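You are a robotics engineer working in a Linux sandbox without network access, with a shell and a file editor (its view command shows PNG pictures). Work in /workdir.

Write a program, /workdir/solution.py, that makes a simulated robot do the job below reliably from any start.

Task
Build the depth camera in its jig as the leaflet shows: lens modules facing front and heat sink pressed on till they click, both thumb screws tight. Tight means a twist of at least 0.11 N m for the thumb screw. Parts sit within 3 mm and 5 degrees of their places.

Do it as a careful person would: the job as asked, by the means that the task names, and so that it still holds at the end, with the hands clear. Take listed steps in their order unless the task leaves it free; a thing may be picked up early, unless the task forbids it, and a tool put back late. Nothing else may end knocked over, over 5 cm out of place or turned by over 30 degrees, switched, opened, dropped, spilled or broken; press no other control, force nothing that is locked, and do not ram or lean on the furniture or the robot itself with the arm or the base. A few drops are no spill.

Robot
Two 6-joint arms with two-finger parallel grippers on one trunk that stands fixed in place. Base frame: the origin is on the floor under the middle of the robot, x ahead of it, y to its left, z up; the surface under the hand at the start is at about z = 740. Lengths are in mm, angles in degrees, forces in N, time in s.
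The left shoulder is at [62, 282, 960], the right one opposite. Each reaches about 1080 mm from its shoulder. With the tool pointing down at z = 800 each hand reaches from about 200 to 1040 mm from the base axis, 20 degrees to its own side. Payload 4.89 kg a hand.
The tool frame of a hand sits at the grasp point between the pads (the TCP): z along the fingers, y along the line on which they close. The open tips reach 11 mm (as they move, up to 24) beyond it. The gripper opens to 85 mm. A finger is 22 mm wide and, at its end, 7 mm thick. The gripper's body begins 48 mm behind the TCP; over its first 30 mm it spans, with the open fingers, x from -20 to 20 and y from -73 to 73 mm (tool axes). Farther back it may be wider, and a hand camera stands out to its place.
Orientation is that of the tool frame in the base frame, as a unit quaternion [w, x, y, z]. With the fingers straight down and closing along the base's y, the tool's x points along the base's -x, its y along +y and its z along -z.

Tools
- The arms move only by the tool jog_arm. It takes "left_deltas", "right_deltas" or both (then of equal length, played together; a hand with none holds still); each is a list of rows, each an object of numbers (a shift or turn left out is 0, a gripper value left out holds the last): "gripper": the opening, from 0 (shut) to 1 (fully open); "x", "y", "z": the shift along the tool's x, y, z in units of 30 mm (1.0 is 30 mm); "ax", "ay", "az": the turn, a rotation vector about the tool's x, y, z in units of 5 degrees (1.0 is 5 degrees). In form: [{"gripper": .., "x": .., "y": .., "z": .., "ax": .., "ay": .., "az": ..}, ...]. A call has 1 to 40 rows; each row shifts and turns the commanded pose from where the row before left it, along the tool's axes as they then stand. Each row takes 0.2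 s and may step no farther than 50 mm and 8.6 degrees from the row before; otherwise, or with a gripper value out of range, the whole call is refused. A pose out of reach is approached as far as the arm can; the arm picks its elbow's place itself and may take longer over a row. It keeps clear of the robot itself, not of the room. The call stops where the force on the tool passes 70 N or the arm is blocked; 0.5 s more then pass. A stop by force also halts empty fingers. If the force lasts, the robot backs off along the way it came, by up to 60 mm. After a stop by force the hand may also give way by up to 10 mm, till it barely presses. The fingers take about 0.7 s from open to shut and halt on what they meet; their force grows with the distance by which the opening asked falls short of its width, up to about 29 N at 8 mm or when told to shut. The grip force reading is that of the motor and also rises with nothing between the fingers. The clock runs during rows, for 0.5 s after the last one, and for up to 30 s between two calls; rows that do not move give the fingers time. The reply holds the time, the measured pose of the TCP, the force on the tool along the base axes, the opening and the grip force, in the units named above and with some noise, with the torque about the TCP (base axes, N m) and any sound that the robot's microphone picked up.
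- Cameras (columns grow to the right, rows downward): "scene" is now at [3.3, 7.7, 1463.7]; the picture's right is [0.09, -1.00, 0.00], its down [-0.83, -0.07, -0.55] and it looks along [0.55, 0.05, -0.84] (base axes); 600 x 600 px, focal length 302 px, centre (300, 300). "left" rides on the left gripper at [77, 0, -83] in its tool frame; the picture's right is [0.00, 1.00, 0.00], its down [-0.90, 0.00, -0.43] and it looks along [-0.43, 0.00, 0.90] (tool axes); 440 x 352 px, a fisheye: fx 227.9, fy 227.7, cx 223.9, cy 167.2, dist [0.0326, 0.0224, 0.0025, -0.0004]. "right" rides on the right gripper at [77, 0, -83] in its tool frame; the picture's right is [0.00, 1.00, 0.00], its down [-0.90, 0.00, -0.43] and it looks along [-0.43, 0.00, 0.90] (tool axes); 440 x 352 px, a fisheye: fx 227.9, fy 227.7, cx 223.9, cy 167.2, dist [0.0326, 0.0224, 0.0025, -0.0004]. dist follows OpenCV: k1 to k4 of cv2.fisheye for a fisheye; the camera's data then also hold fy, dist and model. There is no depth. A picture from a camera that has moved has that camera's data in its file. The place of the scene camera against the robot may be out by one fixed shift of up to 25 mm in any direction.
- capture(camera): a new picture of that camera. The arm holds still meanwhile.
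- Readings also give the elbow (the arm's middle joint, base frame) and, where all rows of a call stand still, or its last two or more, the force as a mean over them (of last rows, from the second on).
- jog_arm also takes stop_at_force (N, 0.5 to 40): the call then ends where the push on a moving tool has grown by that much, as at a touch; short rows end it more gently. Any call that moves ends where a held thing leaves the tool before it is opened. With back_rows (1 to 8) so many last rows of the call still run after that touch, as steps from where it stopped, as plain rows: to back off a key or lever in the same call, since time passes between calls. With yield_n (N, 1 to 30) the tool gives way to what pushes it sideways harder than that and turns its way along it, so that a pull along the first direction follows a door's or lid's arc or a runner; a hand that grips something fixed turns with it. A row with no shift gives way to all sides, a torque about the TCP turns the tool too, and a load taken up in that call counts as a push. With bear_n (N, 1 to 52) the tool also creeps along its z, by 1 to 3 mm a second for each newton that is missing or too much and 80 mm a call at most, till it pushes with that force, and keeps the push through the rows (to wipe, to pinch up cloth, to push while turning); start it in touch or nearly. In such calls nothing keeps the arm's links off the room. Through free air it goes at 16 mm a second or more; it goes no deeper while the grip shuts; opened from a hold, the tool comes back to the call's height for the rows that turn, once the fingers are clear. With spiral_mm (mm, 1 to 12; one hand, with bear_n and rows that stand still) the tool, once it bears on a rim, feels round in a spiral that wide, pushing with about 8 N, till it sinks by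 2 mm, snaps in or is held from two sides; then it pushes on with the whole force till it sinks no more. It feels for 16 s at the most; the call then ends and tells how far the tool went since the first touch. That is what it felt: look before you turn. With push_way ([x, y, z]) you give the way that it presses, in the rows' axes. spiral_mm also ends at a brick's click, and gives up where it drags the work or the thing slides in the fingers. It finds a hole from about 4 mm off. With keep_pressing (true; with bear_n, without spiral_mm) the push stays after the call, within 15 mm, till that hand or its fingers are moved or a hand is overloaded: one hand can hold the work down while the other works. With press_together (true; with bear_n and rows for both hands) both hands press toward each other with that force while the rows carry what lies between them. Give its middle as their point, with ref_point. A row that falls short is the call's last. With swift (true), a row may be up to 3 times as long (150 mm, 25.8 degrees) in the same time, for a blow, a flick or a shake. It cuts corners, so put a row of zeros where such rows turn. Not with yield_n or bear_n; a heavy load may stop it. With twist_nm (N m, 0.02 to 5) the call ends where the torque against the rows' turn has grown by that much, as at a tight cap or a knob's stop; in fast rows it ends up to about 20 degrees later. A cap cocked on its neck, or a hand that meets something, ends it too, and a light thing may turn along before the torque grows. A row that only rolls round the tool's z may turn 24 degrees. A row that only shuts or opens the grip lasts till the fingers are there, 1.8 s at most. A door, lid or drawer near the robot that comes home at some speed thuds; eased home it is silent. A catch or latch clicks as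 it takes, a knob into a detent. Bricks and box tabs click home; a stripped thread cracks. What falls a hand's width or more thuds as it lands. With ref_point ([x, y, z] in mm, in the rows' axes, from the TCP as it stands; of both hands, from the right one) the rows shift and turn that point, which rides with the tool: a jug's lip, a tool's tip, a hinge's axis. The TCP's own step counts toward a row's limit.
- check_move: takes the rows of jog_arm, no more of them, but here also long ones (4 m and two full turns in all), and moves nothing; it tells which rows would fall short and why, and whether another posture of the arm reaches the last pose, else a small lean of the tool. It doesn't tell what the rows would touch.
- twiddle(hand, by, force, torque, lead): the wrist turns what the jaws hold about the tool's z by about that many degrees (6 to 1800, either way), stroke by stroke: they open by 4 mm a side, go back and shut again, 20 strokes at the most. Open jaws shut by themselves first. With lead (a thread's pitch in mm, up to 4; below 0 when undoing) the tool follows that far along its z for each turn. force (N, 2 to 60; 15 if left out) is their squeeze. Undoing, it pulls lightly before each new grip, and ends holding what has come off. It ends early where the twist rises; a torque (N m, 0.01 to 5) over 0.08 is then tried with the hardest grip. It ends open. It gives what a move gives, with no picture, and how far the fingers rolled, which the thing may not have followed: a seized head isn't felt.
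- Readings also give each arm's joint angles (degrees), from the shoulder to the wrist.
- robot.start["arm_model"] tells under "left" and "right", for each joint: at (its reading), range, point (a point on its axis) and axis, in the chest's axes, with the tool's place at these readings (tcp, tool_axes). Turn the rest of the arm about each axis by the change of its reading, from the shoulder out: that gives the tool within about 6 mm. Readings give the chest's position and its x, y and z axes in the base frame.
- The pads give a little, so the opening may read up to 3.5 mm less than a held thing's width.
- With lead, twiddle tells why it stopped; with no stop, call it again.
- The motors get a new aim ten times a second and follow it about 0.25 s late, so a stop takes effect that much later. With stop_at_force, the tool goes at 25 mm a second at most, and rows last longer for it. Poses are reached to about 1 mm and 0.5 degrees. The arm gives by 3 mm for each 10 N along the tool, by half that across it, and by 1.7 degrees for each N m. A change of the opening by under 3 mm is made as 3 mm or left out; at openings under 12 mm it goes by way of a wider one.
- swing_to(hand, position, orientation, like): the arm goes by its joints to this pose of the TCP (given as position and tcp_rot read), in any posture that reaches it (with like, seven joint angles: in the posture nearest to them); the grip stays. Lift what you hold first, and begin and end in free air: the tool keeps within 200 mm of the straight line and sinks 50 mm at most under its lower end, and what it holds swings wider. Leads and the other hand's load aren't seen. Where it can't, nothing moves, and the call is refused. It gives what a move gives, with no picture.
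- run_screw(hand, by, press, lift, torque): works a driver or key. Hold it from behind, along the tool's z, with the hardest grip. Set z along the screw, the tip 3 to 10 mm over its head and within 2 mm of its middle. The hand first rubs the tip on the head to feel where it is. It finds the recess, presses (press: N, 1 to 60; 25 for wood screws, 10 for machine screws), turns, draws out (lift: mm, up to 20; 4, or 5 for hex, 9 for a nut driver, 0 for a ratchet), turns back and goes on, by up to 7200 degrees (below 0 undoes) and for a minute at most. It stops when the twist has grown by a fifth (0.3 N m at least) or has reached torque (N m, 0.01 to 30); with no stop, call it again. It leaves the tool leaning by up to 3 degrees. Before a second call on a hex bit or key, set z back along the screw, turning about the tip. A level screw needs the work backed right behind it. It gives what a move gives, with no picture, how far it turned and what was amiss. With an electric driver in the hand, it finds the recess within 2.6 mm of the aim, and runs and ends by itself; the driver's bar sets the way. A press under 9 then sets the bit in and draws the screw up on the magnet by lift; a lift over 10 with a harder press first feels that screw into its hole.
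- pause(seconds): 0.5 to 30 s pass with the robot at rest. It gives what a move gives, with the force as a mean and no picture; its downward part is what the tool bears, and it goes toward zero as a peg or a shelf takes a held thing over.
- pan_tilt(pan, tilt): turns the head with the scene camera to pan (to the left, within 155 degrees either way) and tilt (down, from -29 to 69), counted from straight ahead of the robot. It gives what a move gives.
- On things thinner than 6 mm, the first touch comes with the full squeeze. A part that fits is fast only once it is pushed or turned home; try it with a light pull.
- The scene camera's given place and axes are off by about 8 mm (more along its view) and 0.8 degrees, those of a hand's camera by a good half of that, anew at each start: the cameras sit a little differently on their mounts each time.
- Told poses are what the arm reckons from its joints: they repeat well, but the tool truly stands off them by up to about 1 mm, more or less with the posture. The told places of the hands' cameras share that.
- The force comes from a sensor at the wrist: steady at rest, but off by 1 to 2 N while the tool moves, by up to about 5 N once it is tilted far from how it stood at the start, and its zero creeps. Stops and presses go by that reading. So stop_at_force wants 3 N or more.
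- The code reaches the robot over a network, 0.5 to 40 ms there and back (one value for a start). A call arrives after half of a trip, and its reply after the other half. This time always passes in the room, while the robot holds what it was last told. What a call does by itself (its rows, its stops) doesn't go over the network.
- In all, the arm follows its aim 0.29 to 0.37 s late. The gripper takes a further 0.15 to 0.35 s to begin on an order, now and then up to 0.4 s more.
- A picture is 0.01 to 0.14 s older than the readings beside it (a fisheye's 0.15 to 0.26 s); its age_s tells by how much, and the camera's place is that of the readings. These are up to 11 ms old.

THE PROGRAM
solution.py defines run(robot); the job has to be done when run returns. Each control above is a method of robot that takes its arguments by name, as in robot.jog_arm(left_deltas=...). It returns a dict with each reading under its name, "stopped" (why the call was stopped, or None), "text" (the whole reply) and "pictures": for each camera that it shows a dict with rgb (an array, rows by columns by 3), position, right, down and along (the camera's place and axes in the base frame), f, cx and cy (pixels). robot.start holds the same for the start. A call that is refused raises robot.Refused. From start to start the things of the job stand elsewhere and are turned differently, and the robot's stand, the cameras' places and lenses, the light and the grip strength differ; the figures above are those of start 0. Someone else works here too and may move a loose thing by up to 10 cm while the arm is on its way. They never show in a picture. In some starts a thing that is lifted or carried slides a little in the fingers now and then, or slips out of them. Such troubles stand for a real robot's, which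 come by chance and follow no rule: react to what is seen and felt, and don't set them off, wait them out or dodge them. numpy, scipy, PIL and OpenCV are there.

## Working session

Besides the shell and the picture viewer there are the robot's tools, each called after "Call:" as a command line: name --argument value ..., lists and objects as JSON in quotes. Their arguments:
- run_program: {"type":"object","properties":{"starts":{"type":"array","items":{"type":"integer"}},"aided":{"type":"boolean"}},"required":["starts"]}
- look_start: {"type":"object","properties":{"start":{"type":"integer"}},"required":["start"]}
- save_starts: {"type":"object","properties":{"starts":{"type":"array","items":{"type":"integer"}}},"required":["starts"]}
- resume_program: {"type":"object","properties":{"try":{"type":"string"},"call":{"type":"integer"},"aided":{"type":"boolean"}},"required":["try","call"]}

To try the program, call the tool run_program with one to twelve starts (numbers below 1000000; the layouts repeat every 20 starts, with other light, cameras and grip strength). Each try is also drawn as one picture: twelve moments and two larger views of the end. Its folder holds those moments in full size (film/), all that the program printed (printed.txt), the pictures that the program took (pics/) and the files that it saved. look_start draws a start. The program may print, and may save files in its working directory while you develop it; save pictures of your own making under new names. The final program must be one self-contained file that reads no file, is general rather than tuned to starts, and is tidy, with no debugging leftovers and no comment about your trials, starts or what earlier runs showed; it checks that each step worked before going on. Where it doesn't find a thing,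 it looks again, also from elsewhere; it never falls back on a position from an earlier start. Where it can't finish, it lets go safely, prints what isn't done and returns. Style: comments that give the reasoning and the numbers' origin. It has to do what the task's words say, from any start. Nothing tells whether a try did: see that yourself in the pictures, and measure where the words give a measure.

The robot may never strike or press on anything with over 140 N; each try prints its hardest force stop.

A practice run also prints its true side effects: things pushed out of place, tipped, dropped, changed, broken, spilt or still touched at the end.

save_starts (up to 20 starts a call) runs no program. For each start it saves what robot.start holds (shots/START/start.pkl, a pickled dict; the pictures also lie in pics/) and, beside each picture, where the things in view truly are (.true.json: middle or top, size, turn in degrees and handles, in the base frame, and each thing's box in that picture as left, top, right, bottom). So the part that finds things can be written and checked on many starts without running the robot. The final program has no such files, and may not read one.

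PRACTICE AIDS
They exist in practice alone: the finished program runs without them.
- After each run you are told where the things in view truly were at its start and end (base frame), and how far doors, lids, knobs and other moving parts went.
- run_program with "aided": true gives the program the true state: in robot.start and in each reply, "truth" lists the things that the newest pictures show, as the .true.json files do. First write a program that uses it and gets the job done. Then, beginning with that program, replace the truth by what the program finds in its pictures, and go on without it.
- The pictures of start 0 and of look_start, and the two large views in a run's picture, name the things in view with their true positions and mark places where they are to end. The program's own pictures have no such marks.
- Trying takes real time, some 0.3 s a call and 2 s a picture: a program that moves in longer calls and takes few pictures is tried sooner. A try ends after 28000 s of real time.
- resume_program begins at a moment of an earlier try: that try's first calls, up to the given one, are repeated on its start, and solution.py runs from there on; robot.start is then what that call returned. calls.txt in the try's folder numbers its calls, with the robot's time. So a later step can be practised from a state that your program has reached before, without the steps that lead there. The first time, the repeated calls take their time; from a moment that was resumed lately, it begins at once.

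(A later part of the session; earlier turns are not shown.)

```bash
cd /workdir && cat dev/core0.py dev/logs.py mont.py crop.py tl.py && ls runs runs/008_start19 runs/008_start19/pics && python3 tl.py | head -150
```

```text
import sys,json,glob
sys.path.insert(0,'/workdir')
exec(open('/workdir/src/a_geom.py').read())
class Cam:
    def __init__(s,pic):
        s.rgb=pic['rgb']; s.f=np.array([pic['f'],pic.get('fy',pic['f'])]); s.c=np.array([pic['cx'],pic['cy']]); s.k=pic.get('dist')
        s.told=frame(pic['position'],pic['along'],pic['down']); s.T=s.told.copy()
        s.img=s.rgb.astype(np.float32)
    def pix(s,Q):
        if s.k is None: return Q[...,:2]/Q[...,2:]*s.f+s.c
        r=np.maximum(np.hypot(Q[...,0],Q[...,1]),1e-9); t=np.arctan2(r,Q[...,2]); t2=t*t; k=s.k
        d=t*(1+t2*(k[0]+t2*(k[1]+t2*(k[2]+t2*k[3]))))
        return Q[...,:2]*(d/r)[...,None]*s.f+s.c
    def project(s,P): return s.pix(apply(inv(s.T),P))
    def ray(s,uv):
        m=(np.array(uv,float)-s.c)/s.f; d=np.linalg.norm(m,axis=-1); t=d.copy(); k=s.k
        for i in range(8):
            t2=t*t; t=d/(1+t2*(k[0]+t2*(k[1]+t2*(k[2]+t2*k[3]))))
        v=np.concatenate([m*(np.sin(t)/np.maximum(d,1e-9))[...,None],np.cos(t)[...,None]],-1)
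        return v@s.T[:3,:3].T
def load(f):
    p=json.load(open(f[:-4]+'.json')); p['rgb']=cv2.imread(f)[...,::-1].copy(); c=Cam(p); c.name=f.split('/')[-1][:-4]; c.hand=c.name.split('_')[1]; return c
def samp(img,uv):
    sh=uv.shape[:-1]; u=uv.reshape(-1,uv.shape[-2],2).astype(np.float32)
    return cv2.remap(img,u[...,0],u[...,1],cv2.INTER_CUBIC,borderMode=cv2.BORDER_REPLICATE).reshape(*sh,-1)
def rect(c,T,x0,x1,y0,y1,s=8,grid=10,gam=.7):
    x,y=np.meshgrid(np.arange(x0,x1,1/s),np.arange(y1,y0,-1/s))
    im=samp(c.rgb,c.project(apply(T,np.stack([x,y,0*x],-1))))[...,::-1]
    im=(255*(im/255.)**gam).astype(np.uint8).copy()
    if grid:
        o=im.copy()
        for g in range(int(np.ceil(x0/grid))*grid,int(x1)+1,grid):
            u=int(round((g-x0)*s)); cv2.line(o,(u,0),(u,9999),(255,255,0),1); cv2.putText(im,str(g),(u+2,10),0,.35,(0,255,255),1); cv2.putText(o,str(g),(u+2,10),0,.35,(0,255,255),1)
        for g in range(int(np.ceil(y0/grid))*grid,int(y1)+1,grid):
            v=int(round((y1-g)*s)); cv2.line(o,(0,v),(9999,v),(255,255,0),1); cv2.putText(im,str(g),(2,v-2),0,.35,(0,255,255),1); cv2.putText(o,str(g),(2,v-2),0,.35,(0,255,255),1)
        im=cv2.addWeighted(im,.7,o,.3,0)
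    return im
def tile(ims,cols):
    H=max(i.shape[0] for i in ims);W=max(i.shape[1] for i in ims)
    M=np.zeros((H*((len(ims)+cols-1)//cols),W*cols,3),np.uint8)
    for k,i in enumerate(ims): M[k//cols*H:k//cols*H+i.shape[0],k%cols*W:k%cols*W+i.shape[1]]=i
    return M
exec(open('/workdir/src/b_shape.py').read())
from scipy.optimize import least_squares
from scipy.ndimage import gaussian_filter1d
CAMT=frame([77,0,-83],[-.43,0,.903],[-.903,0,-.43])
def tipz(gap): return 11-44+np.sqrt(57.5**2-(37-(85-gap)/2)**2)
def gripper(gap):
    s=Shape(); t=tipz(gap)
    for k in(-1,1):
        s.box(-11,11,k*gap/2,k*(gap/2+7),t-38,t,'')
        s.box(-8,8,k*gap/2,k*(gap/2+13),t-38,t-4,'')
        s.box(-19,19,k*(gap/2),k*(gap/2+32),t-60,t-36,'')
    s.box(-30,30,-80,80,-140,t-60,'')
    return s
def match(c,shape,T,reach,gap=85,extra=()):
    eye=apply(inv(T),c.T[:3,3]); P,D=shape.edges(eye)
    ok=~shape.hides(P,eye)
    Tt=c.T@inv(CAMT)
    ok&=~gripper(gap).hides(apply(inv(Tt)@T,P),CAMT[:3,3],1.5)
    for s2,T2 in extra: ok&=~s2.hides(apply(inv(T2)@T,P),apply(inv(T2),c.T[:3,3]))
    uv=c.project(apply(T,P)); d=c.project(apply(T,P+.5*D))-uv
    ok&=(uv>4).all(1)&(uv<[435,347]).all(1)&(np.linalg.norm(d,axis=1)>.15)
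    idx=np.nonzero(ok)[0]; uv=uv[ok]; t=unit(d[ok]); n=np.stack([-t[:,1],t[:,0]],1)
    if not len(idx): return idx,uv,n,np.zeros(0)
    s=np.arange(-reach-1.5,reach+1.51,.25)
    prof=sum(samp(c.img,uv[:,None]+s[:,None]*n[:,None]+k*t[:,None]) for k in(-1.2,0,1.2))/3
    g=np.linalg.norm(gaussian_filter1d(prof,2,axis=1,order=1)*4,axis=2)
    pk=(g[:,1:-1]>=g[:,:-2])&(g[:,1:-1]>g[:,2:])&(np.abs(s[1:-1])<=reach)
    sc=pk*np.minimum(g[:,1:-1],25)*np.exp(-.5*(s[1:-1]/(reach*.6))**2)
    j=sc.argmax(1)+1; r=np.arange(len(j)); a,b,e=g[r,j-1],g[r,j],g[r,j+1]
    off=s[j]+.25*.5*(a-e)/np.minimum(a-2*b+e,-1e-6)
    w=np.clip((b-3)/12,0,1)*(sc.max(1)>0)
    off=np.where(w>0,off,0)
    return idx,uv+off[:,None]*n,n,w
def overlay(c,shape,T,sc=4,gap=85,pad=8,reach=1.5):
    idx,uv,n,w=match(c,shape,T,reach,gap); P=shape.edges(apply(inv(T),c.T[:3,3]))[0][idx]; q=c.project(apply(T,P))
    lo=np.maximum(q.min(0).astype(int)-pad,0); hi=q.max(0).astype(int)+pad
    im=cv2.resize((255*(c.rgb[lo[1]:hi[1],lo[0]:hi[0],::-1]/255.)**.7).astype(np.uint8),None,fx=sc,fy=sc,interpolation=cv2.INTER_CUBIC)
    for p,ww in zip(q,w): cv2.circle(im,tuple(((p-lo+.5)*sc*16-8).astype(int)),12,(0,255,0) if ww>.3 else (0,0,255),-1,cv2.LINE_AA,4)
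    return im[::-1,::-1]
class Fixed(Shape):
    counts=None
    def count(s,L):
        if not hasattr(s,'i'): s.i=0
        if s.i>=len(Fixed.counts): Fixed.counts.append(Shape.count(s,L))
        s.i+=1; return Fixed.counts[s.i-1]
def measure(build,par,free,cams,T0,mount,fitmount=False,reaches=(4,3,2,1.5,1.5,1.2),posedof=range(6),slack=(.15,.05),gap=85):
    """fit pose, geometry, mount and small per-view errors"""
    Fixed.counts=[]; build(Fixed,par); nf=len(free); pm=np.zeros(6); pm[list(posedof)]=1
    x=np.r_[np.zeros(6),mount,[par[k] for k in free],np.zeros(6*len(cams))]; x0=x.copy()
    def state(x):
        p=dict(par); p.update(zip(free,x[12:12+nf]))
        for i,c in enumerate(cams): c.T=c.told@motion(x[6:12] if fitmount else mount)@motion(x[12+nf+6*i:18+nf+6*i])
        return build(Fixed,p),T0@motion(x[:6]*pm)
    for it,reach in enumerate(reaches):
        sh,T=state(x); M=[match(c,sh,T,reach,gap) for c in cams]
        def res(x):
            sh,T=state(x); r=[]
            for c,(idx,uv,n,w) in zip(cams,M):
                P=sh.edges(apply(inv(T),c.T[:3,3]))[0][idx]
                r.append(((c.project(apply(T,P))-uv)*n).sum(1))
            return np.concatenate(r)
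        W=np.concatenate([m[3] for m in M])
        pw=np.r_[[.01]*6,[.05]*3,[.5]*3,[3 if it<1 else .2]*nf,np.tile([1/slack[0]]*3+[1/slack[1]]*3,len(cams))]
        r0=res(x); J=np.stack([(res(x+1e-3*e)-r0)/1e-3 for e in np.eye(len(x))],1); dx=0*x
        for k in range(8):
            r=r0+J@dx; w=W/(1+(r/(reach*.25))**2)
            dx=-np.linalg.solve(J.T@(J*w[:,None])+np.diag(pw**2),J.T@(w*r0)+pw**2*(x-x0))
        x=x+dx
    sh,T=state(x); r=res(x); cov=np.linalg.inv(J.T@(J*w[:,None])+np.diag(pw**2))
    print('pos',T[:3,3].round(2),'rot',rotvec(T).round(2),'mount',x[6:12].round(2),'med',np.median(np.abs(r[W>.3])).round(3),'n',(W>.3).sum())
    print({k:(round(float(v),2),round(float(s)*.4,2)) for k,v,s in zip(free,x[12:],np.sqrt(np.diag(cov))[12:])})
    return sh,T,x[6:12]
import json,glob,sys,numpy as np,cv2
def calls(run): return [json.loads(l) for l in open(run+'/calls.jsonl')]
def caps(run):
    C=[c for c in calls(run) if c['control']=='capture']
    F=[f for f in sorted(glob.glob(run+'/pics/*.png'),key=lambda f:int(f.split('/')[-1].split('_')[0])) if not f.split('/')[-1].startswith('000_')]
    return list(zip(C,F[len(F)-len(C):]))
import cv2,sys,numpy as np
# mont.py out scale cols [rot] files
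out,sc,cols=sys.argv[1],float(sys.argv[2]),int(sys.argv[3]); fs=sys.argv[4:]
rot=fs[0]=='rot'
if rot: fs=fs[1:]
ims=[]
for f in fs:
    i=cv2.imread(f)
    if rot: i=i[::-1,::-1]
    i=cv2.resize(i,None,fx=sc,fy=sc,interpolation=cv2.INTER_CUBIC if sc>=1 else cv2.INTER_AREA)
    cv2.putText(i,f.split('/')[-1][:-4],(2,12),0,.45,(0,255,255),1); ims.append(i)
H=max(i.shape[0] for i in ims);W=max(i.shape[1] for i in ims)
M=np.zeros((H*((len(ims)+cols-1)//cols),W*cols,3),np.uint8)
for k,i in enumerate(ims): M[k//cols*H:k//cols*H+i.shape[0],k%cols*W:k%cols*W+i.shape[1]]=i
cv2.imwrite(out,M)
import cv2,sys,numpy as np
# crop.py out scale cols w h files[@cx,cy]   (pictures turned by 180 degrees; cx,cy in the turned picture)
out,sc,cols,w,h=sys.argv[1],float(sys.argv[2]),int(sys.argv[3]),int(sys.argv[4]),int(sys.argv[5]); ims=[]
for f in sys.argv[6:]:
    c=(220,180)
    if '@' in f: f,c=f.split('@'); c=tuple(map(int,c.split(',')))
    i=cv2.imread(f)[::-1,::-1]
    i=cv2.getRectSubPix(np.ascontiguousarray(i),(w,h),(c[0]+.5*(1-w%2),c[1]+.5*(1-h%2)))
    i=(255*(i/255.)**.75).astype(np.uint8)
    i=cv2.resize(i,None,fx=sc,fy=sc,interpolation=cv2.INTER_CUBIC)
    cv2.putText(i,f.split('/')[-1][:-4],(2,12),0,.45,(0,255,255),1); ims.append(i)
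H,W=ims[0].shape[:2]
M=np.zeros((H*((len(ims)+cols-1)//cols),W*cols,3),np.uint8)
for k,i in enumerate(ims): M[k//cols*H:k//cols*H+H,k%cols*W:k%cols*W+W]=i
cv2.imwrite(out,M)
import json,sys
for s in range(20):
    seen={}
    for c in ('scene','left','right'):
        for t in json.load(open(f'shots/{s}/pics/000_{c}.true.json'))['things']:
            if 'size' in t: seen[(t['name'],tuple(t['centre']))]=t
    print('--',s)
    for k in sorted(seen):
        t=seen[k]
        if 'plug' in k[0]: continue
        print('  %-14s'%k[0],[int(v) for v in t['centre']],'y',int(t['yaw']),'t',t['tilt'],[int(v) for v in t['foot_top_z']], {a:b for a,b in t.items() if a not in('name','centre','yaw','tilt','foot_top_z','size','box')} or '')
runs:
002_start1
003_start3
004_start19
005_start19
006_start19
007_start19
008_start19

runs/008_start19:
calls.jsonl
calls.txt
film
film.png
pics
printed.txt
solution.py

runs/008_start19/pics:
205_scene.json
205_scene.png
206_left.json
206_left.png
207_right.json
207_right.png
210_right.json
210_right.png
212_right.json
212_right.png
215_right.json
215_right.png
217_right.json
217_right.png
219_right.json
219_right.png
221_right.json
221_right.png
223_right.json
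223_right.png
228_right.json
228_right.png
230_right.json
230_right.png
240_right.json
240_right.png
242_right.json
242_right.png
245_right.json
245_right.png
247_right.json
247_right.png
250_right.json
250_right.png
254_right.json
254_right.png
258_left.json
258_left.png
261_right.json
261_right.png
274_right.json
274_right.png
276_right.json
276_right.png
279_right.json
279_right.png
281_right.json
281_right.png
284_right.json
284_right.png
288_right.json
288_right.png
290_right.json
290_right.png
303_right.json
303_right.png
306_right.json
306_right.png
309_right.json
309_right.png
-- 0
  camera case    [695, 30, 768] y -90 t 0 [750, 786] 
  camera cover   [709, -136, 754] y 173 t 3 [740, 768] 
  circuit board  [773, 349, 751] y -80 t 4 [740, 763] 
  face plate     [554, -164, 761] y -93 t 0 [745, 776] 
  heat sink      [689, 344, 754] y -96 t 0 [745, 763] 
  lens module    [558, 3, 749] y 88 t 0 [740, 759] 
  lens module    [578, 273, 754] y -133 t 0 [745, 764] 
  lens module    [586, 354, 754] y -96 t 0 [745, 764] 
  parts pad      [627, -199, 750] y -93 t 0 [740, 761] 
  parts pad      [642, 283, 746] y -96 t 0 [740, 753] 
  thumb screw    [635, -251, 754] y -33 t 90 [741, 766] 
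  thumb screw    [674, -248, 756] y 145 t 0 [745, 768] 
-- 1
  camera case    [645, 30, 768] y -90 t 0 [750, 786] 
  camera cover   [487, -32, 753] y 123 t 3 [739, 767] 
  circuit board  [617, 172, 755] y -169 t 9 [740, 769] 
  face plate     [523, -206, 761] y -89 t 0 [745, 776] 
  heat sink      [636, 357, 754] y -81 t 0 [745, 763] 
  lens module    [534, 340, 754] y -81 t 0 [745, 764] 
  lens module    [545, 276, 754] y -81 t 0 [745, 764] 
  lens module    [551, 162, 754] y 10 t 0 [745, 764] 
  parts pad      [598, -235, 750] y -89 t 0 [740, 761] 
  parts pad      [607, 286, 746] y -81 t 0 [740, 753] 
  thumb screw    [599, -310, 763] y 91 t 0 [752, 775] 
  thumb screw    [671, -332, 754] y 31 t 90 [743, 764] 
-- 2
  camera case    [695, -20, 768] y -90 t 0 [750, 786] 
  camera cover   [721, -201, 755] y -80 t 0 [745, 765] 
  camera leaflet [950, -86, 873] y -83 t 0 [740, 1005] 
  circuit board  [642, 176, 761] y 53 t 0 [753, 769] 
  face plate     [586, -233, 761] y -96 t 0 [745, 776] 
  heat sink      [659, 268, 754] y -98 t 0 [745, 763] 
  lens module    [540, 153, 754] y -98 t 0 [745, 764] 
  lens module    [549, 217, 754] y -98 t 0 [745, 764] 
  lens module    [573, 298, 754] y -2 t 0 [745, 764] 
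  parts pad      [611, 209, 746] y -98 t 0 [740, 753] 
  parts pad      [658, -271, 750] y -96 t 0 [740, 761] 
  thumb screw    [661, -344, 763] y 38 t 1 [752, 775] 
  thumb screw    [729, -332, 756] y -98 t 0 [745, 768] 
-- 3
  camera case    [545, -20, 768] y -90 t 0 [750, 786] 
  camera cover   [510, -225, 755] y -52 t 0 [745, 765] 
  camera leaflet [811, -59, 873] y -91 t 0 [740, 1005] 
  circuit board  [594, 150, 760] y -171 t 13 [740, 780] 
  face plate     [415, -259, 761] y -88 t 0 [745, 776] 
  heat sink      [560, 269, 754] y 99 t 0 [745, 763] 
  lens module    [433, 139, 754] y 130 t 0 [745, 764] 
  lens module    [462, 243, 754] y -107 t 0 [745, 764] 
  lens module    [481, 305, 754] y -107 t 0 [745, 764] 
  parts pad      [491, -286, 750] y -88 t 0 [740, 761] 
  parts pad      [522, 225, 746] y -107 t 0 [740, 753] 
  thumb screw    [494, -361, 763] y 92 t 0 [752, 775] 
  thumb screw    [541, -340, 756] y -92 t 0 [745, 768] 
-- 4
  camera case    [695, 30, 768] y -90 t 0 [750, 786] 
  camera cover   [721, -138, 755] y -80 t 0 [745, 765] 
  circuit board  [750, 469, 751] y -114 t 3 [740, 761] 
  face plate     [604, -177, 761] y -96 t 0 [745, 776] 
  heat sink      [733, 375, 754] y -154 t 0 [745, 763] 
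  lens module    [601, 288, 754] y -81 t 0 [745, 764] 
  lens module    [605, 324, 754] y -97 t 0 [745, 764] 
  lens module    [612, 388, 754] y -97 t 0 [745, 764] 
  parts pad      [667, 316, 746] y -97 t 0 [740, 753] 
  parts pad      [675, -214, 750] y -96 t 0 [740, 761] 
  thumb screw    [667, -289, 763] y 84 t 0 [752, 775] 
  thumb screw    [731, -346, 754] y 63 t 161 [739, 768] 
-- 5
  camera case    [545, 80, 768] y -90 t 0 [750, 786] 
  camera cover   [535, -94, 754] y 170 t 3 [740, 768] 
  camera leaflet [789, 163, 873] y -97 t 0 [740, 1005] 
  circuit board  [414, 105, 753] y -153 t 6 [740, 767] 
  face plate     [395, -147, 761] y -89 t 0 [745, 776] 
  heat sink      [551, 405, 754] y -108 t 0 [745, 763] 
  lens module    [393, 252, 749] y 1 t 90 [740, 758] 
  lens module    [428, 393, 754] y -4 t 0 [745, 764] 
  lens module    [453, 437, 754] y -108 t 0 [745, 764] 
  parts pad      [470, -176, 750] y -89 t 0 [740, 761] 
  parts pad      [492, 356, 746] y -108 t 0 [740, 753] 
  thumb screw    [492, -208, 756] y -165 t 180 [745, 768] 
  thumb screw    [532, -250, 763] y 91 t 0 [752, 775] 
-- 6
  camera case    [595, 130, 768] y -90 t 0 [750, 786] 
  camera cover   [606, -52, 754] y -19 t 3 [740, 769] 
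  camera leaflet [824, 99, 873] y -93 t 0 [740, 1005] 
  circuit board  [459, 175, 753] y -63 t 5 [740, 766] 
  face plate     [451, -81, 761] y -95 t 0 [745, 776] 
  heat sink      [623, 446, 754] y -95 t 0 [745, 763] 
  lens module    [510, 325, 754] y -95 t 0 [745, 764] 
  lens module    [515, 390, 754] y -95 t 0 [745, 764] 
  lens module    [521, 455, 754] y -95 t 0 [745, 764] 
  parts pad      [523, -117, 750] y -95 t 0 [740, 761] 
  parts pad      [578, 385, 746] y -95 t 0 [740, 753] 
  thumb screw    [517, -192, 763] y 85 t 0 [752, 775] 
  thumb screw    [576, -197, 763] y 85 t 0 [752, 775] 
-- 7
  camera case    [695, 80, 768] y -90 t 0 [750, 786] 
  camera cover   [724, -159, 755] y -93 t 0 [745, 765] 
  circuit board  [521, 80, 748] y -52 t 0 [740, 756] 
  face plate     [621, -153, 761] y -93 t 0 [745, 776] 
  heat sink      [616, 408, 754] y -52 t 0 [745, 763] 
  lens module    [535, 344, 754] y -52 t 0 [745, 764] 
  lens module    [576, 293, 754] y -52 t 0 [745, 764] 
  lens module    [616, 242, 754] y -52 t 0 [745, 764] 
  parts pad      [625, 332, 746] y -52 t 0 [740, 753] 
  parts pad      [694, -187, 750] y -93 t 0 [740, 761] 
  thumb screw    [711, -256, 756] y 10 t 0 [745, 768] 
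  thumb screw    [750, -266, 763] y 87 t 0 [752, 775] 
-- 8
  camera case    [645, 130, 768] y -90 t 0 [750, 786] 
  camera cover   [639, -59, 755] y 166 t 0 [745, 765] 
  camera leaflet [897, 85, 873] y -93 t 0 [740, 1005] 
  circuit board  [720, 304, 755] y -26 t 10 [740, 771] 
  face plate     [489, -108, 761] y -78 t 0 [745, 776] 
  heat sink      [659, 482, 754] y -92 t 0 [745, 763] 
  lens module    [555, 420, 754] y -92 t 0 [745, 764] 
  lens module    [557, 485, 754] y -92 t 0 [745, 764] 
  lens module    [564, 217, 752] y -2 t 19 [740, 765] 
  parts pad      [568, -122, 750] y -78 t 0 [740, 761] 
  parts pad      [618, 418, 746] y -92 t 0 [740, 753] 
  thumb screw    [583, -196, 763] y 102 t 0 [752, 775] 
  thumb screw    [642, -184, 763] y 102 t 0 [752, 775] 
-- 9
  camera case    [745, 30, 768] y -90 t 0 [750, 786] 
  camera cover   [701, -187, 755] y 153 t 0 [745, 765] 
  circuit board  [708, 425, 751] y 89 t 4 [740, 762] 
  face plate     [555, -186, 761] y -94 t 0 [745, 776] 
  heat sink      [699, 344, 754] y -87 t 0 [745, 763] 
  lens module    [597, 339, 754] y -87 t 0 [745, 764] 
  lens module    [600, 274, 754] y -87 t 0 [745, 764] 
  lens module    [607, 129, 749] y 175 t 0 [740, 759] 
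  parts pad      [628, -221, 750] y -94 t 0 [740, 761] 
  parts pad      [663, 277, 746] y -87 t 0 [740, 753] 
  thumb screw    [640, -275, 754] y -33 t 90 [741, 766] 
  thumb screw    [683, -299, 763] y 86 t 0 [752, 775] 
-- 10
  camera case    [745, -20, 768] y -90 t 0 [750, 786] 
  camera cover   [747, -242, 755] y 10 t 0 [745, 765] 
  circuit board  [557, 337, 751] y -68 t 5 [740, 763] 
  face plate     [601, -259, 761] y -89 t 0 [745, 776] 
  heat sink      [716, 319, 754] y -70 t 0 [745, 763] 
  lens module    [631, 286, 754] y -103 t 0 [745, 764] 
  lens module    [653, 209, 754] y 139 t 0 [745, 764] 
  lens module    [657, 164, 754] y -156 t 0 [745, 764] 
  parts pad      [676, -287, 750] y -89 t 0 [740, 761] 
  parts pad      [701, 244, 746] y -70 t 0 [740, 753] 
  thumb screw    [678, -362, 763] y 91 t 0 [752, 775] 
  thumb screw    [738, -361, 763] y 91 t 0 [752, 775] 
-- 11
  camera case    [645, 30, 768] y -90 t 0 [750, 786] 
```

View /workdir/start0/pics/000_scene.png

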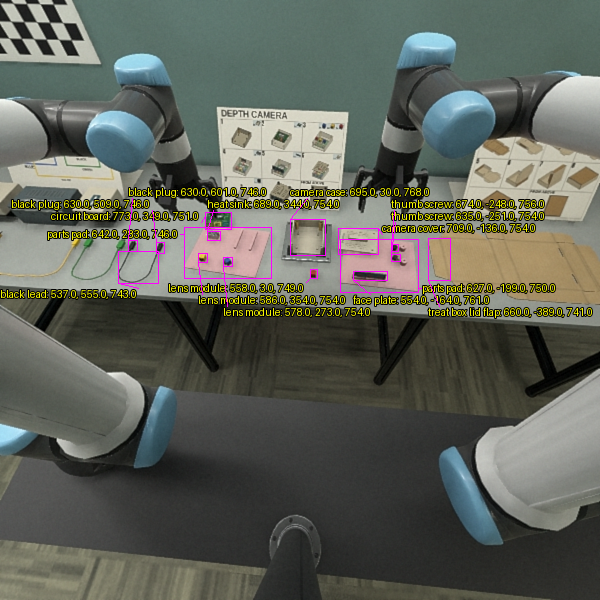

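```bash
cd /workdir && python3 tl.py | tail -125; P=runs/008_start19/pics; python3 mont.py v/m.png 1 4 rot $P/219_right.png $P/221_right.png $P/223_right.png $P/228_right.png $P/230_right.png $P/240_right.png $P/245_right.png $P/250_right.png $P/254_right.png $P/258_left.png $P/261_right.png $P/274_right.png $P/279_right.png $P/284_right.png $P/288_right.png $P/290_right.png
```

```text
  parts pad      [676, -287, 750] y -89 t 0 [740, 761] 
  parts pad      [701, 244, 746] y -70 t 0 [740, 753] 
  thumb screw    [678, -362, 763] y 91 t 0 [752, 775] 
  thumb screw    [738, -361, 763] y 91 t 0 [752, 775] 
-- 11
  camera case    [645, 30, 768] y -90 t 0 [750, 786] 
  camera cover   [688, -126, 754] y 83 t 3 [739, 768] 
  camera leaflet [903, -6, 873] y -91 t 0 [740, 1005] 
  circuit board  [762, 361, 751] y 170 t 4 [740, 762] 
  face plate     [529, -174, 761] y -98 t 0 [745, 776] 
  heat sink      [673, 373, 754] y -96 t 0 [745, 763] 
  lens module    [563, 148, 749] y -94 t 0 [740, 759] 
  lens module    [564, 318, 754] y -96 t 0 [745, 764] 
  lens module    [571, 383, 754] y -96 t 0 [745, 764] 
  parts pad      [599, -214, 750] y -98 t 0 [740, 761] 
  parts pad      [627, 312, 746] y -96 t 0 [740, 753] 
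  thumb screw    [588, -288, 763] y 82 t 0 [752, 775] 
  thumb screw    [630, -289, 756] y -155 t 0 [745, 768] 
-- 12
  camera case    [745, -20, 768] y -90 t 0 [750, 786] 
  camera cover   [688, -207, 755] y 121 t 0 [745, 765] 
  circuit board  [773, 144, 756] y 138 t 12 [740, 773] 
  face plate     [554, -214, 761] y -86 t 0 [745, 776] 
  heat sink      [767, 317, 754] y -108 t 0 [745, 763] 
  lens module    [610, 168, 750] y -22 t 38 [736, 764] 
  lens module    [649, 287, 754] y -108 t 0 [745, 764] 
  lens module    [679, 332, 754] y -152 t 0 [745, 764] 
  parts pad      [630, -238, 750] y -86 t 0 [740, 761] 
  parts pad      [708, 268, 746] y -108 t 0 [740, 753] 
  thumb screw    [668, -372, 749] y -174 t 90 [737, 761] 
  thumb screw    [695, -309, 763] y 94 t 0 [752, 775] 
-- 13
  camera case    [745, -70, 768] y -90 t 0 [750, 786] 
  camera cover   [908, -418, 750] y -34 t 0 [740, 760] 
  circuit board  [565, -59, 748] y -157 t 0 [740, 756] 
  face plate     [585, -269, 761] y -101 t 0 [745, 776] 
  heat sink      [704, 235, 754] y -103 t 0 [745, 763] 
  lens module    [553, 94, 754] y 80 t 0 [745, 764] 
  lens module    [589, 195, 754] y -103 t 0 [745, 764] 
  lens module    [603, 258, 754] y -103 t 0 [745, 764] 
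  parts pad      [650, 180, 746] y -103 t 0 [740, 753] 
  parts pad      [652, -313, 750] y -101 t 0 [740, 761] 
  thumb screw    [637, -386, 763] y 79 t 0 [752, 775] 
  thumb screw    [672, -392, 754] y 78 t 90 [743, 764] 
-- 14
  camera case    [645, 30, 768] y -90 t 0 [750, 786] 
  camera cover   [483, -32, 753] y 56 t 3 [739, 767] 
  circuit board  [698, 243, 759] y 70 t 11 [740, 778] 
  face plate     [587, -202, 761] y -94 t 0 [745, 776] 
  heat sink      [616, 374, 754] y -72 t 0 [745, 763] 
  lens module    [512, 358, 754] y -92 t 0 [745, 764] 
  lens module    [538, 280, 754] y -72 t 0 [745, 764] 
  lens module    [559, 218, 754] y -72 t 0 [745, 764] 
  parts pad      [598, 299, 746] y -72 t 0 [740, 753] 
  parts pad      [660, -237, 750] y -94 t 0 [740, 761] 
  thumb screw    [654, -345, 756] y 172 t 0 [745, 768] 
  thumb screw    [724, -334, 756] y 100 t 0 [745, 768] 
-- 15
  camera case    [745, -20, 768] y -90 t 0 [750, 786] 
  camera cover   [652, -199, 755] y 110 t 0 [745, 765] 
  circuit board  [580, 34, 748] y -55 t 0 [740, 756] 
  face plate     [583, -269, 761] y -65 t 0 [745, 776] 
  heat sink      [706, 329, 754] y -177 t 0 [745, 763] 
  lens module    [608, 166, 754] y -46 t 0 [745, 764] 
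  lens module    [616, 330, 754] y 5 t 0 [745, 764] 
  lens module    [617, 252, 754] y -91 t 0 [745, 764] 
  parts pad      [664, -265, 750] y -65 t 0 [740, 761] 
  parts pad      [680, 252, 746] y -91 t 0 [740, 753] 
  thumb screw    [696, -333, 763] y 115 t 0 [752, 775] 
  thumb screw    [765, -320, 756] y 172 t 0 [745, 768] 
-- 16
  camera case    [695, 80, 768] y -90 t 0 [750, 786] 
  camera cover   [679, -116, 755] y 145 t 0 [745, 765] 
  circuit board  [724, 233, 758] y 90 t 15 [740, 777] 
  face plate     [526, -109, 761] y -96 t 0 [745, 776] 
  heat sink      [653, 365, 754] y 87 t 0 [745, 763] 
  lens module    [559, 366, 754] y -88 t 0 [745, 764] 
  lens module    [561, 176, 752] y -111 t 21 [740, 764] 
  lens module    [562, 301, 754] y -88 t 0 [745, 764] 
  parts pad      [597, -147, 750] y -96 t 0 [740, 761] 
  parts pad      [624, 303, 746] y -88 t 0 [740, 753] 
  thumb screw    [601, -217, 763] y -71 t 1 [752, 775] 
  thumb screw    [649, -228, 763] y 84 t 0 [752, 775] 
-- 17
  camera case    [595, 80, 768] y -90 t 0 [750, 786] 
  camera cover   [449, 29, 752] y -169 t 3 [740, 765] 
  camera leaflet [838, 155, 873] y -95 t 0 [740, 1005] 
  circuit board  [422, 183, 751] y 156 t 4 [740, 761] 
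  face plate     [490, -108, 761] y -88 t 0 [745, 776] 
  heat sink      [582, 388, 754] y -93 t 0 [745, 763] 
  lens module    [474, 285, 754] y -129 t 0 [745, 764] 
  lens module    [476, 329, 754] y -93 t 0 [745, 764] 
  lens module    [480, 393, 754] y -93 t 0 [745, 764] 
  parts pad      [539, 325, 746] y -93 t 0 [740, 753] 
  parts pad      [567, -135, 750] y -88 t 0 [740, 761] 
  thumb screw    [570, -210, 763] y 92 t 0 [752, 775] 
  thumb screw    [630, -208, 763] y 92 t 0 [752, 775] 
-- 18
  camera case    [595, 80, 768] y -90 t 0 [750, 786] 
  camera cover   [609, -110, 755] y 129 t 0 [745, 765] 
  camera leaflet [850, 13, 873] y -83 t 0 [740, 1005] 
  circuit board  [694, 407, 751] y -28 t 3 [740, 762] 
  face plate     [507, -151, 761] y -85 t 0 [745, 776] 
  heat sink      [603, 394, 754] y -86 t 0 [745, 763] 
  lens module    [474, 106, 749] y 21 t 0 [740, 759] 
  lens module    [500, 387, 754] y -86 t 0 [745, 764] 
  lens module    [505, 322, 754] y -86 t 0 [745, 764] 
  parts pad      [567, 327, 746] y -86 t 0 [740, 753] 
  parts pad      [585, -174, 750] y -85 t 0 [740, 761] 
  thumb screw    [609, -264, 756] y 67 t 0 [745, 768] 
  thumb screw    [670, -255, 756] y -71 t 0 [745, 768] 
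-- 19
  camera case    [595, -70, 768] y -90 t 0 [750, 786] 
  camera cover   [642, -247, 754] y 7 t 5 [740, 769] 
  camera leaflet [831, 7, 873] y -86 t 0 [740, 1005] 
  circuit board  [522, 133, 761] y 118 t 0 [753, 769] 
  face plate     [463, -279, 761] y -82 t 0 [745, 776] 
  heat sink      [544, 242, 754] y -91 t 0 [745, 763] 
  lens module    [439, 113, 754] y -91 t 0 [745, 764] 
  lens module    [440, 178, 754] y -91 t 0 [745, 764] 
  lens module    [441, 243, 754] y -91 t 0 [745, 764] 
  parts pad      [503, 177, 746] y -91 t 0 [740, 753] 
  parts pad      [542, -298, 750] y -82 t 0 [740, 761] 
  thumb screw    [552, -373, 763] y 98 t 0 [752, 775] 
  thumb screw    [637, -365, 754] y 96 t 90 [743, 764] 
```

View /workdir/v/m.png

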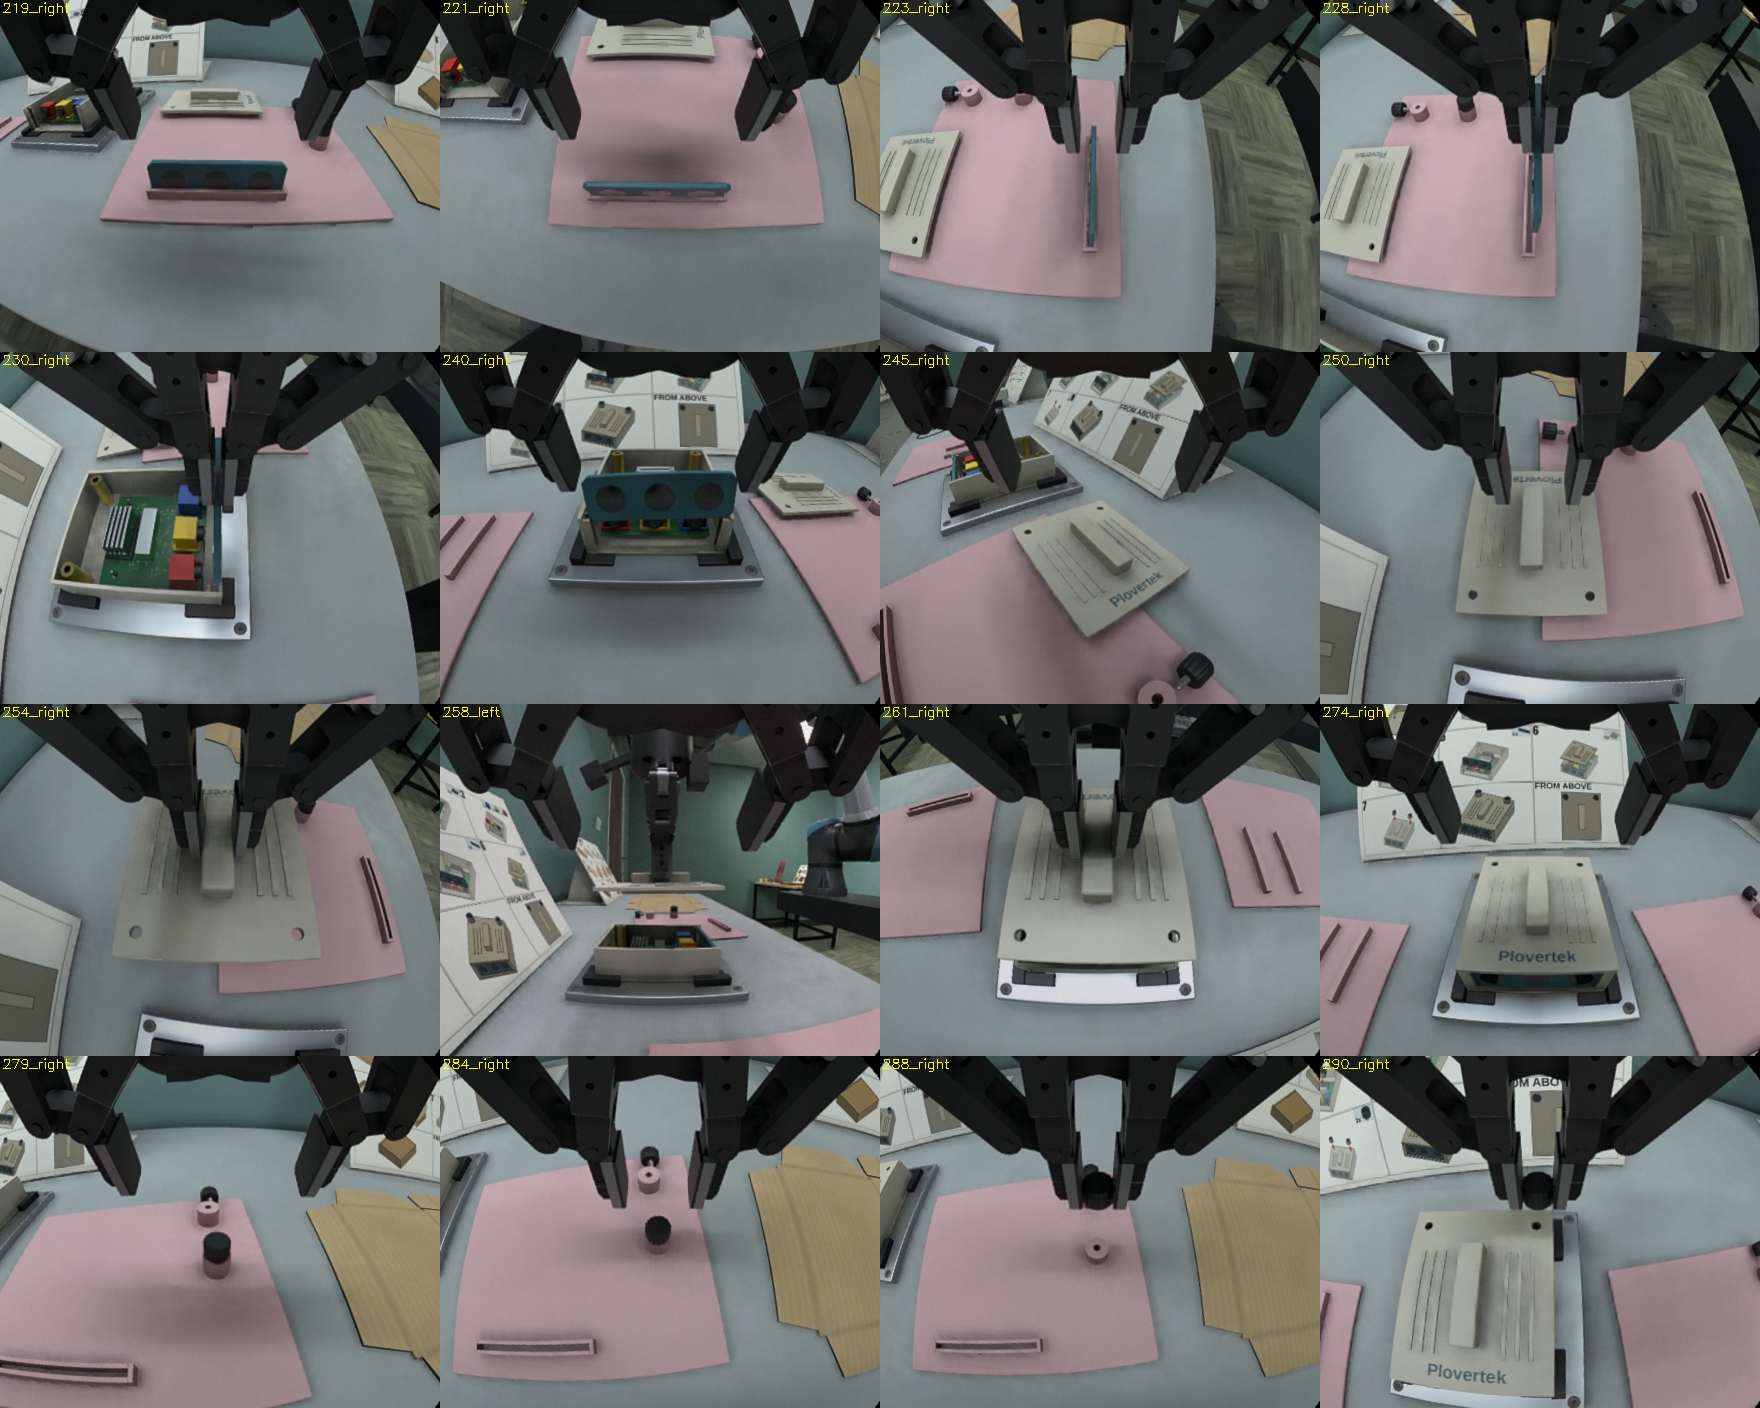

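```bash
cd /workdir && cat runs/008_start19/printed.txt | cut -c1-220; P=runs/008_start19/pics; python3 crop.py v/m.png 4 2 220 160 $P/258_left.png@220,220 $P/242_right.png@220,180 $P/230_right.png@180,180 $P/288_right.png@220,150 $P/276_right.png@220,200 $P/303_right.png@220,150
```

```text
calib [595.27, -69.8, 749.42] [0.05, -0.19, -89.75] 0.8140551885560318 [-0.47, -1.96, 2.58] [-0.24, 0.67, -0.58]
[0.07, 0.05, 0.16] [-0.05, 0.11, 0.04]
[0.16, -0.01, 0.03] [-0.08, -0.14, 0.01]
[-0.06, 0.04, -0.36] [0.07, 0.09, -0.0]
[-0.05, -0.17, 0.22] [-0.02, 0.0, 0.02]
located [461.35, -279.53, 744.75] [-3.87, 3.09, -82.02] 0.6528999083649637
hover [0.06, 0.17, -0.01] [0.15, 0.02, 0.0] 0.7647869584168995
down z 793.91 aimz 793.91 dxy [0. 0.] F [-0.73 -0.16 -1.09] gap 20.0 0.0
gripped z 794.01 aimz 793.91 dxy [0.1 0. ] F [-0.72 -0.22 -0.94] gap 4.0 25.9
lifted z 863.51 aimz 863.68 dxy [0.29 0.37] F [-1.08 -0.64 -0.86] gap 4.0 26.0
inhand [0.38, 0.38, 49.36] [0.36, -179.56, 2.1] change [-0.88, 0.01, 0.03] [1.58, 0.49, -0.54] 0.7466079398708494
inhand [0.92, 0.72, 49.37] [-1.1, -179.7, 1.36] change [-0.54, 0.34, -0.03] [-0.47, -0.12, 0.93] 0.8065558509512201
case [-0.01, 0.18, 0.22] [0.01, 0.01, 0.01] 0.8739859136924785
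above z 836.11 aimz 835.86 dxy [ 0.2 -0.2] F [-0.55 -0.6  -0.78] gap 4.0 26.1
  h 31.65  z 834.51 aimz 833.16 dxy [ 0.5 -0.2] F [-1.21 -0.29  2.48] gap 4.0 26.0
  h 30.95  z 833.81 aimz 830.46 dxy [0.8 0.1] F [-0.32  1.03  8.45] gap 4.0 26.0
located [539.78, -69.78, 749.82] [-1.54, -0.71, -89.74] 0.549576169034032
plate in case [-0.26, -55.49, 0.55] [-0.69, -1.35, 0.01]
located [641.73, -247.28, 750.59] [-0.57, 5.22, 7.11] 0.8482577665717016
hover [0.02, -0.43, 0.2] [0.14, -0.06, 0.15] 0.8703119026573017
down z 777.11 aimz 777.11 dxy [0. 0.] F [-0.97 -0.88 -0.52] gap 30.8 0.0
gripped z 777.31 aimz 777.11 dxy [0.1 0.1] F [-0.97 -0.53 -0.19] gap 16.0 30.3
lifted z 847.41 aimz 847.41 dxy [0. 0.] F [-0.66 -0.61 -1.42] gap 16.0 30.2
inhand [3.3, 0.5, 26.14] [127.82, 126.12, -0.54] change [-0.28, 0.46, 0.4] [-0.37, -0.43, 0.64] 0.5502165835823655
inhand [4.06, 0.28, 27.86] [-127.41, -126.44, 1.53] change [-0.22, 0.77, -1.73] [1.1, 0.2, -0.33] 0.3870525491373504
case [0.65, -0.35, -0.02] [0.03, 0.0, 0.1] 0.7498364296729653
above z 824.61 aimz 824.61 dxy [0. 0.] F [-0.39 -0.75 -0.71] gap 16.0 30.2
  h 6.98  z 823.31 aimz 823.11 dxy [ 0.2 -0.1] F [-0.43 -0.3  -0.82] gap 16.0 29.9
  h 6.48  z 822.81 aimz 821.61 dxy [0.4 0.1] F [-0.74 -0.31  1.64] gap 16.0 29.6
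  h 5.78  z 822.11 aimz 820.11 dxy [0.4 0.4] F [-1.63 -0.73  3.8 ] gap 16.0 29.7
  h 4.88  z 821.21 aimz 818.61 dxy [0.5 0.4] F [-1.54 -0.35  5.2 ] gap 16.0 29.9
  h 4.78  z 821.11 aimz 817.11 dxy [0.5 0.5] F [-0.02 -1.25  9.08] gap 16.0 30.2
located [593.69, -70.12, 789.38] [0.12, -0.07, -89.53] 0.8024583971208351
cover in case [0.38, -1.47, 39.96] [-0.04, 0.12, 0.22]
located [552.11, -372.63, 760.06] [1.53, -5.12, 0.0] 0.705906816835476
hover [-1.03, -0.34, -0.05] [0.0, -0.02, -0.0] 0.5913870377471341
down z 787.61 aimz 787.40 dxy [-0.05 -0.05] F [-0.68 -0.47  0.28] gap 34.5 0.1
gripped z 787.61 aimz 787.40 dxy [-0.05 -0.05] F [-0.93 -0.6   0.34] gap 17.6 29.8
lifted z 858.01 aimz 858.01 dxy [0. 0.] F [-1.32 -0.74 -0.6 ] gap 17.6 30.0
inhand [-0.89, 0.33, 27.62] [-0.72, 179.88, 0.35] change [0.77, 0.4, -0.02] [0.0, 0.02, 0.0] 0.3739592647884153
inhand [-1.41, 0.5, 27.63] [-0.72, 179.81, 0.4] change [0.52, 0.18, -0.02] [-0.03, -0.07, -0.0] 0.3499683623632407
cover [0.37, -0.18, 0.19] [-0.02, 0.03, 0.01] 0.8141088078728379
above z 829.61 aimz 829.61 dxy [0. 0.] F [-0.98 -0.11 -0.5 ] gap 17.6 30.3
  h 10.06  z 827.31 aimz 828.11 dxy [0.1 0.2] F [-0.74 -0.39 -0.34] gap 17.6 29.6
  h 9.06  z 826.31 aimz 826.61 dxy [0.3 0.1] F [-0.64 -0.61 -0.17] gap 17.6 29.9
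  h 8.06  z 825.31 aimz 825.11 dxy [0. 0.] F [-0.72 -0.74 -0.29] gap 17.6 29.6
  h 5.86  z 823.11 aimz 823.61 dxy [0.1 0.1] F [-0.47 -0.84 -0.37] gap 17.6 29.9
  h 4.56  z 821.81 aimz 822.11 dxy [-0.2  0.1] F [-0.45 -0.71 -0.59] gap 17.6 29.7
  h 4.16  z 821.41 aimz 820.61 dxy [0.  0.2] F [-1.36 -1.08  2.73] gap 17.6 30.3
  h 4.16  z 821.41 aimz 819.11 dxy [0.1 0.3] F [-1.47 -1.16  4.09] gap 17.6 30.2
  h 3.36  z 820.61 aimz 817.61 dxy [1.8 0.8] F [ 0.42 -0.07  6.47] gap 17.6 29.7
   >> 425.4 fingers rolled: 720.0
   >> 425.4 strokes: 6
twiddled z 819.71 aimz 819.71 dxy [0. 0.] F [-0.66 -0.66 -0.77] gap 26.4 0.1
h 2.4602312120396164 None {'stopped': None, 'clock': 425.4, 'right_position': [643.3, -110.2, 820.0], 'right_tcp_rot': [0.001, 0.001, 1.0, -0.003], 'right_ft_force': [-1.0, -0.5, -0.7], 'right_mean force': [-0.66, -0.66,
   >> 476.8 fingers rolled: 720.0
   >> 476.8 strokes: 6
twiddled z 817.71 aimz 817.71 dxy [0. 0.] F [-1.44 -0.34 -0.55] gap 27.6 0.2
h 0.46023121203961637 None {'stopped': None, 'clock': 476.8, 'right_position': [643.4, -110.3, 818.0], 'right_tcp_rot': [0.005, 0.001, 1.0, -0.004], 'right_ft_force': [-1.7, -0.3, -0.6], 'right_mean force': [-1.44, -0.34
   >> 525.7 fingers rolled: 596.0
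   >> 525.7 strokes: 6
   >> 525.7 stopped: the twist at the wrist rose to the torque asked for
twiddled z 817.21 aimz 817.21 dxy [0. 0.] F [-1.09 -0.22 -0.8 ] gap 26.4 0.0
h -0.039768787960383634 the twist at the wrist rose to the torque asked for {'stopped': 'the twist at the wrist rose to the torque asked for', 'clock': 525.7, 'right_position': [643.0, -110.2, 817.5], 'right_tcp_rot': [0
```

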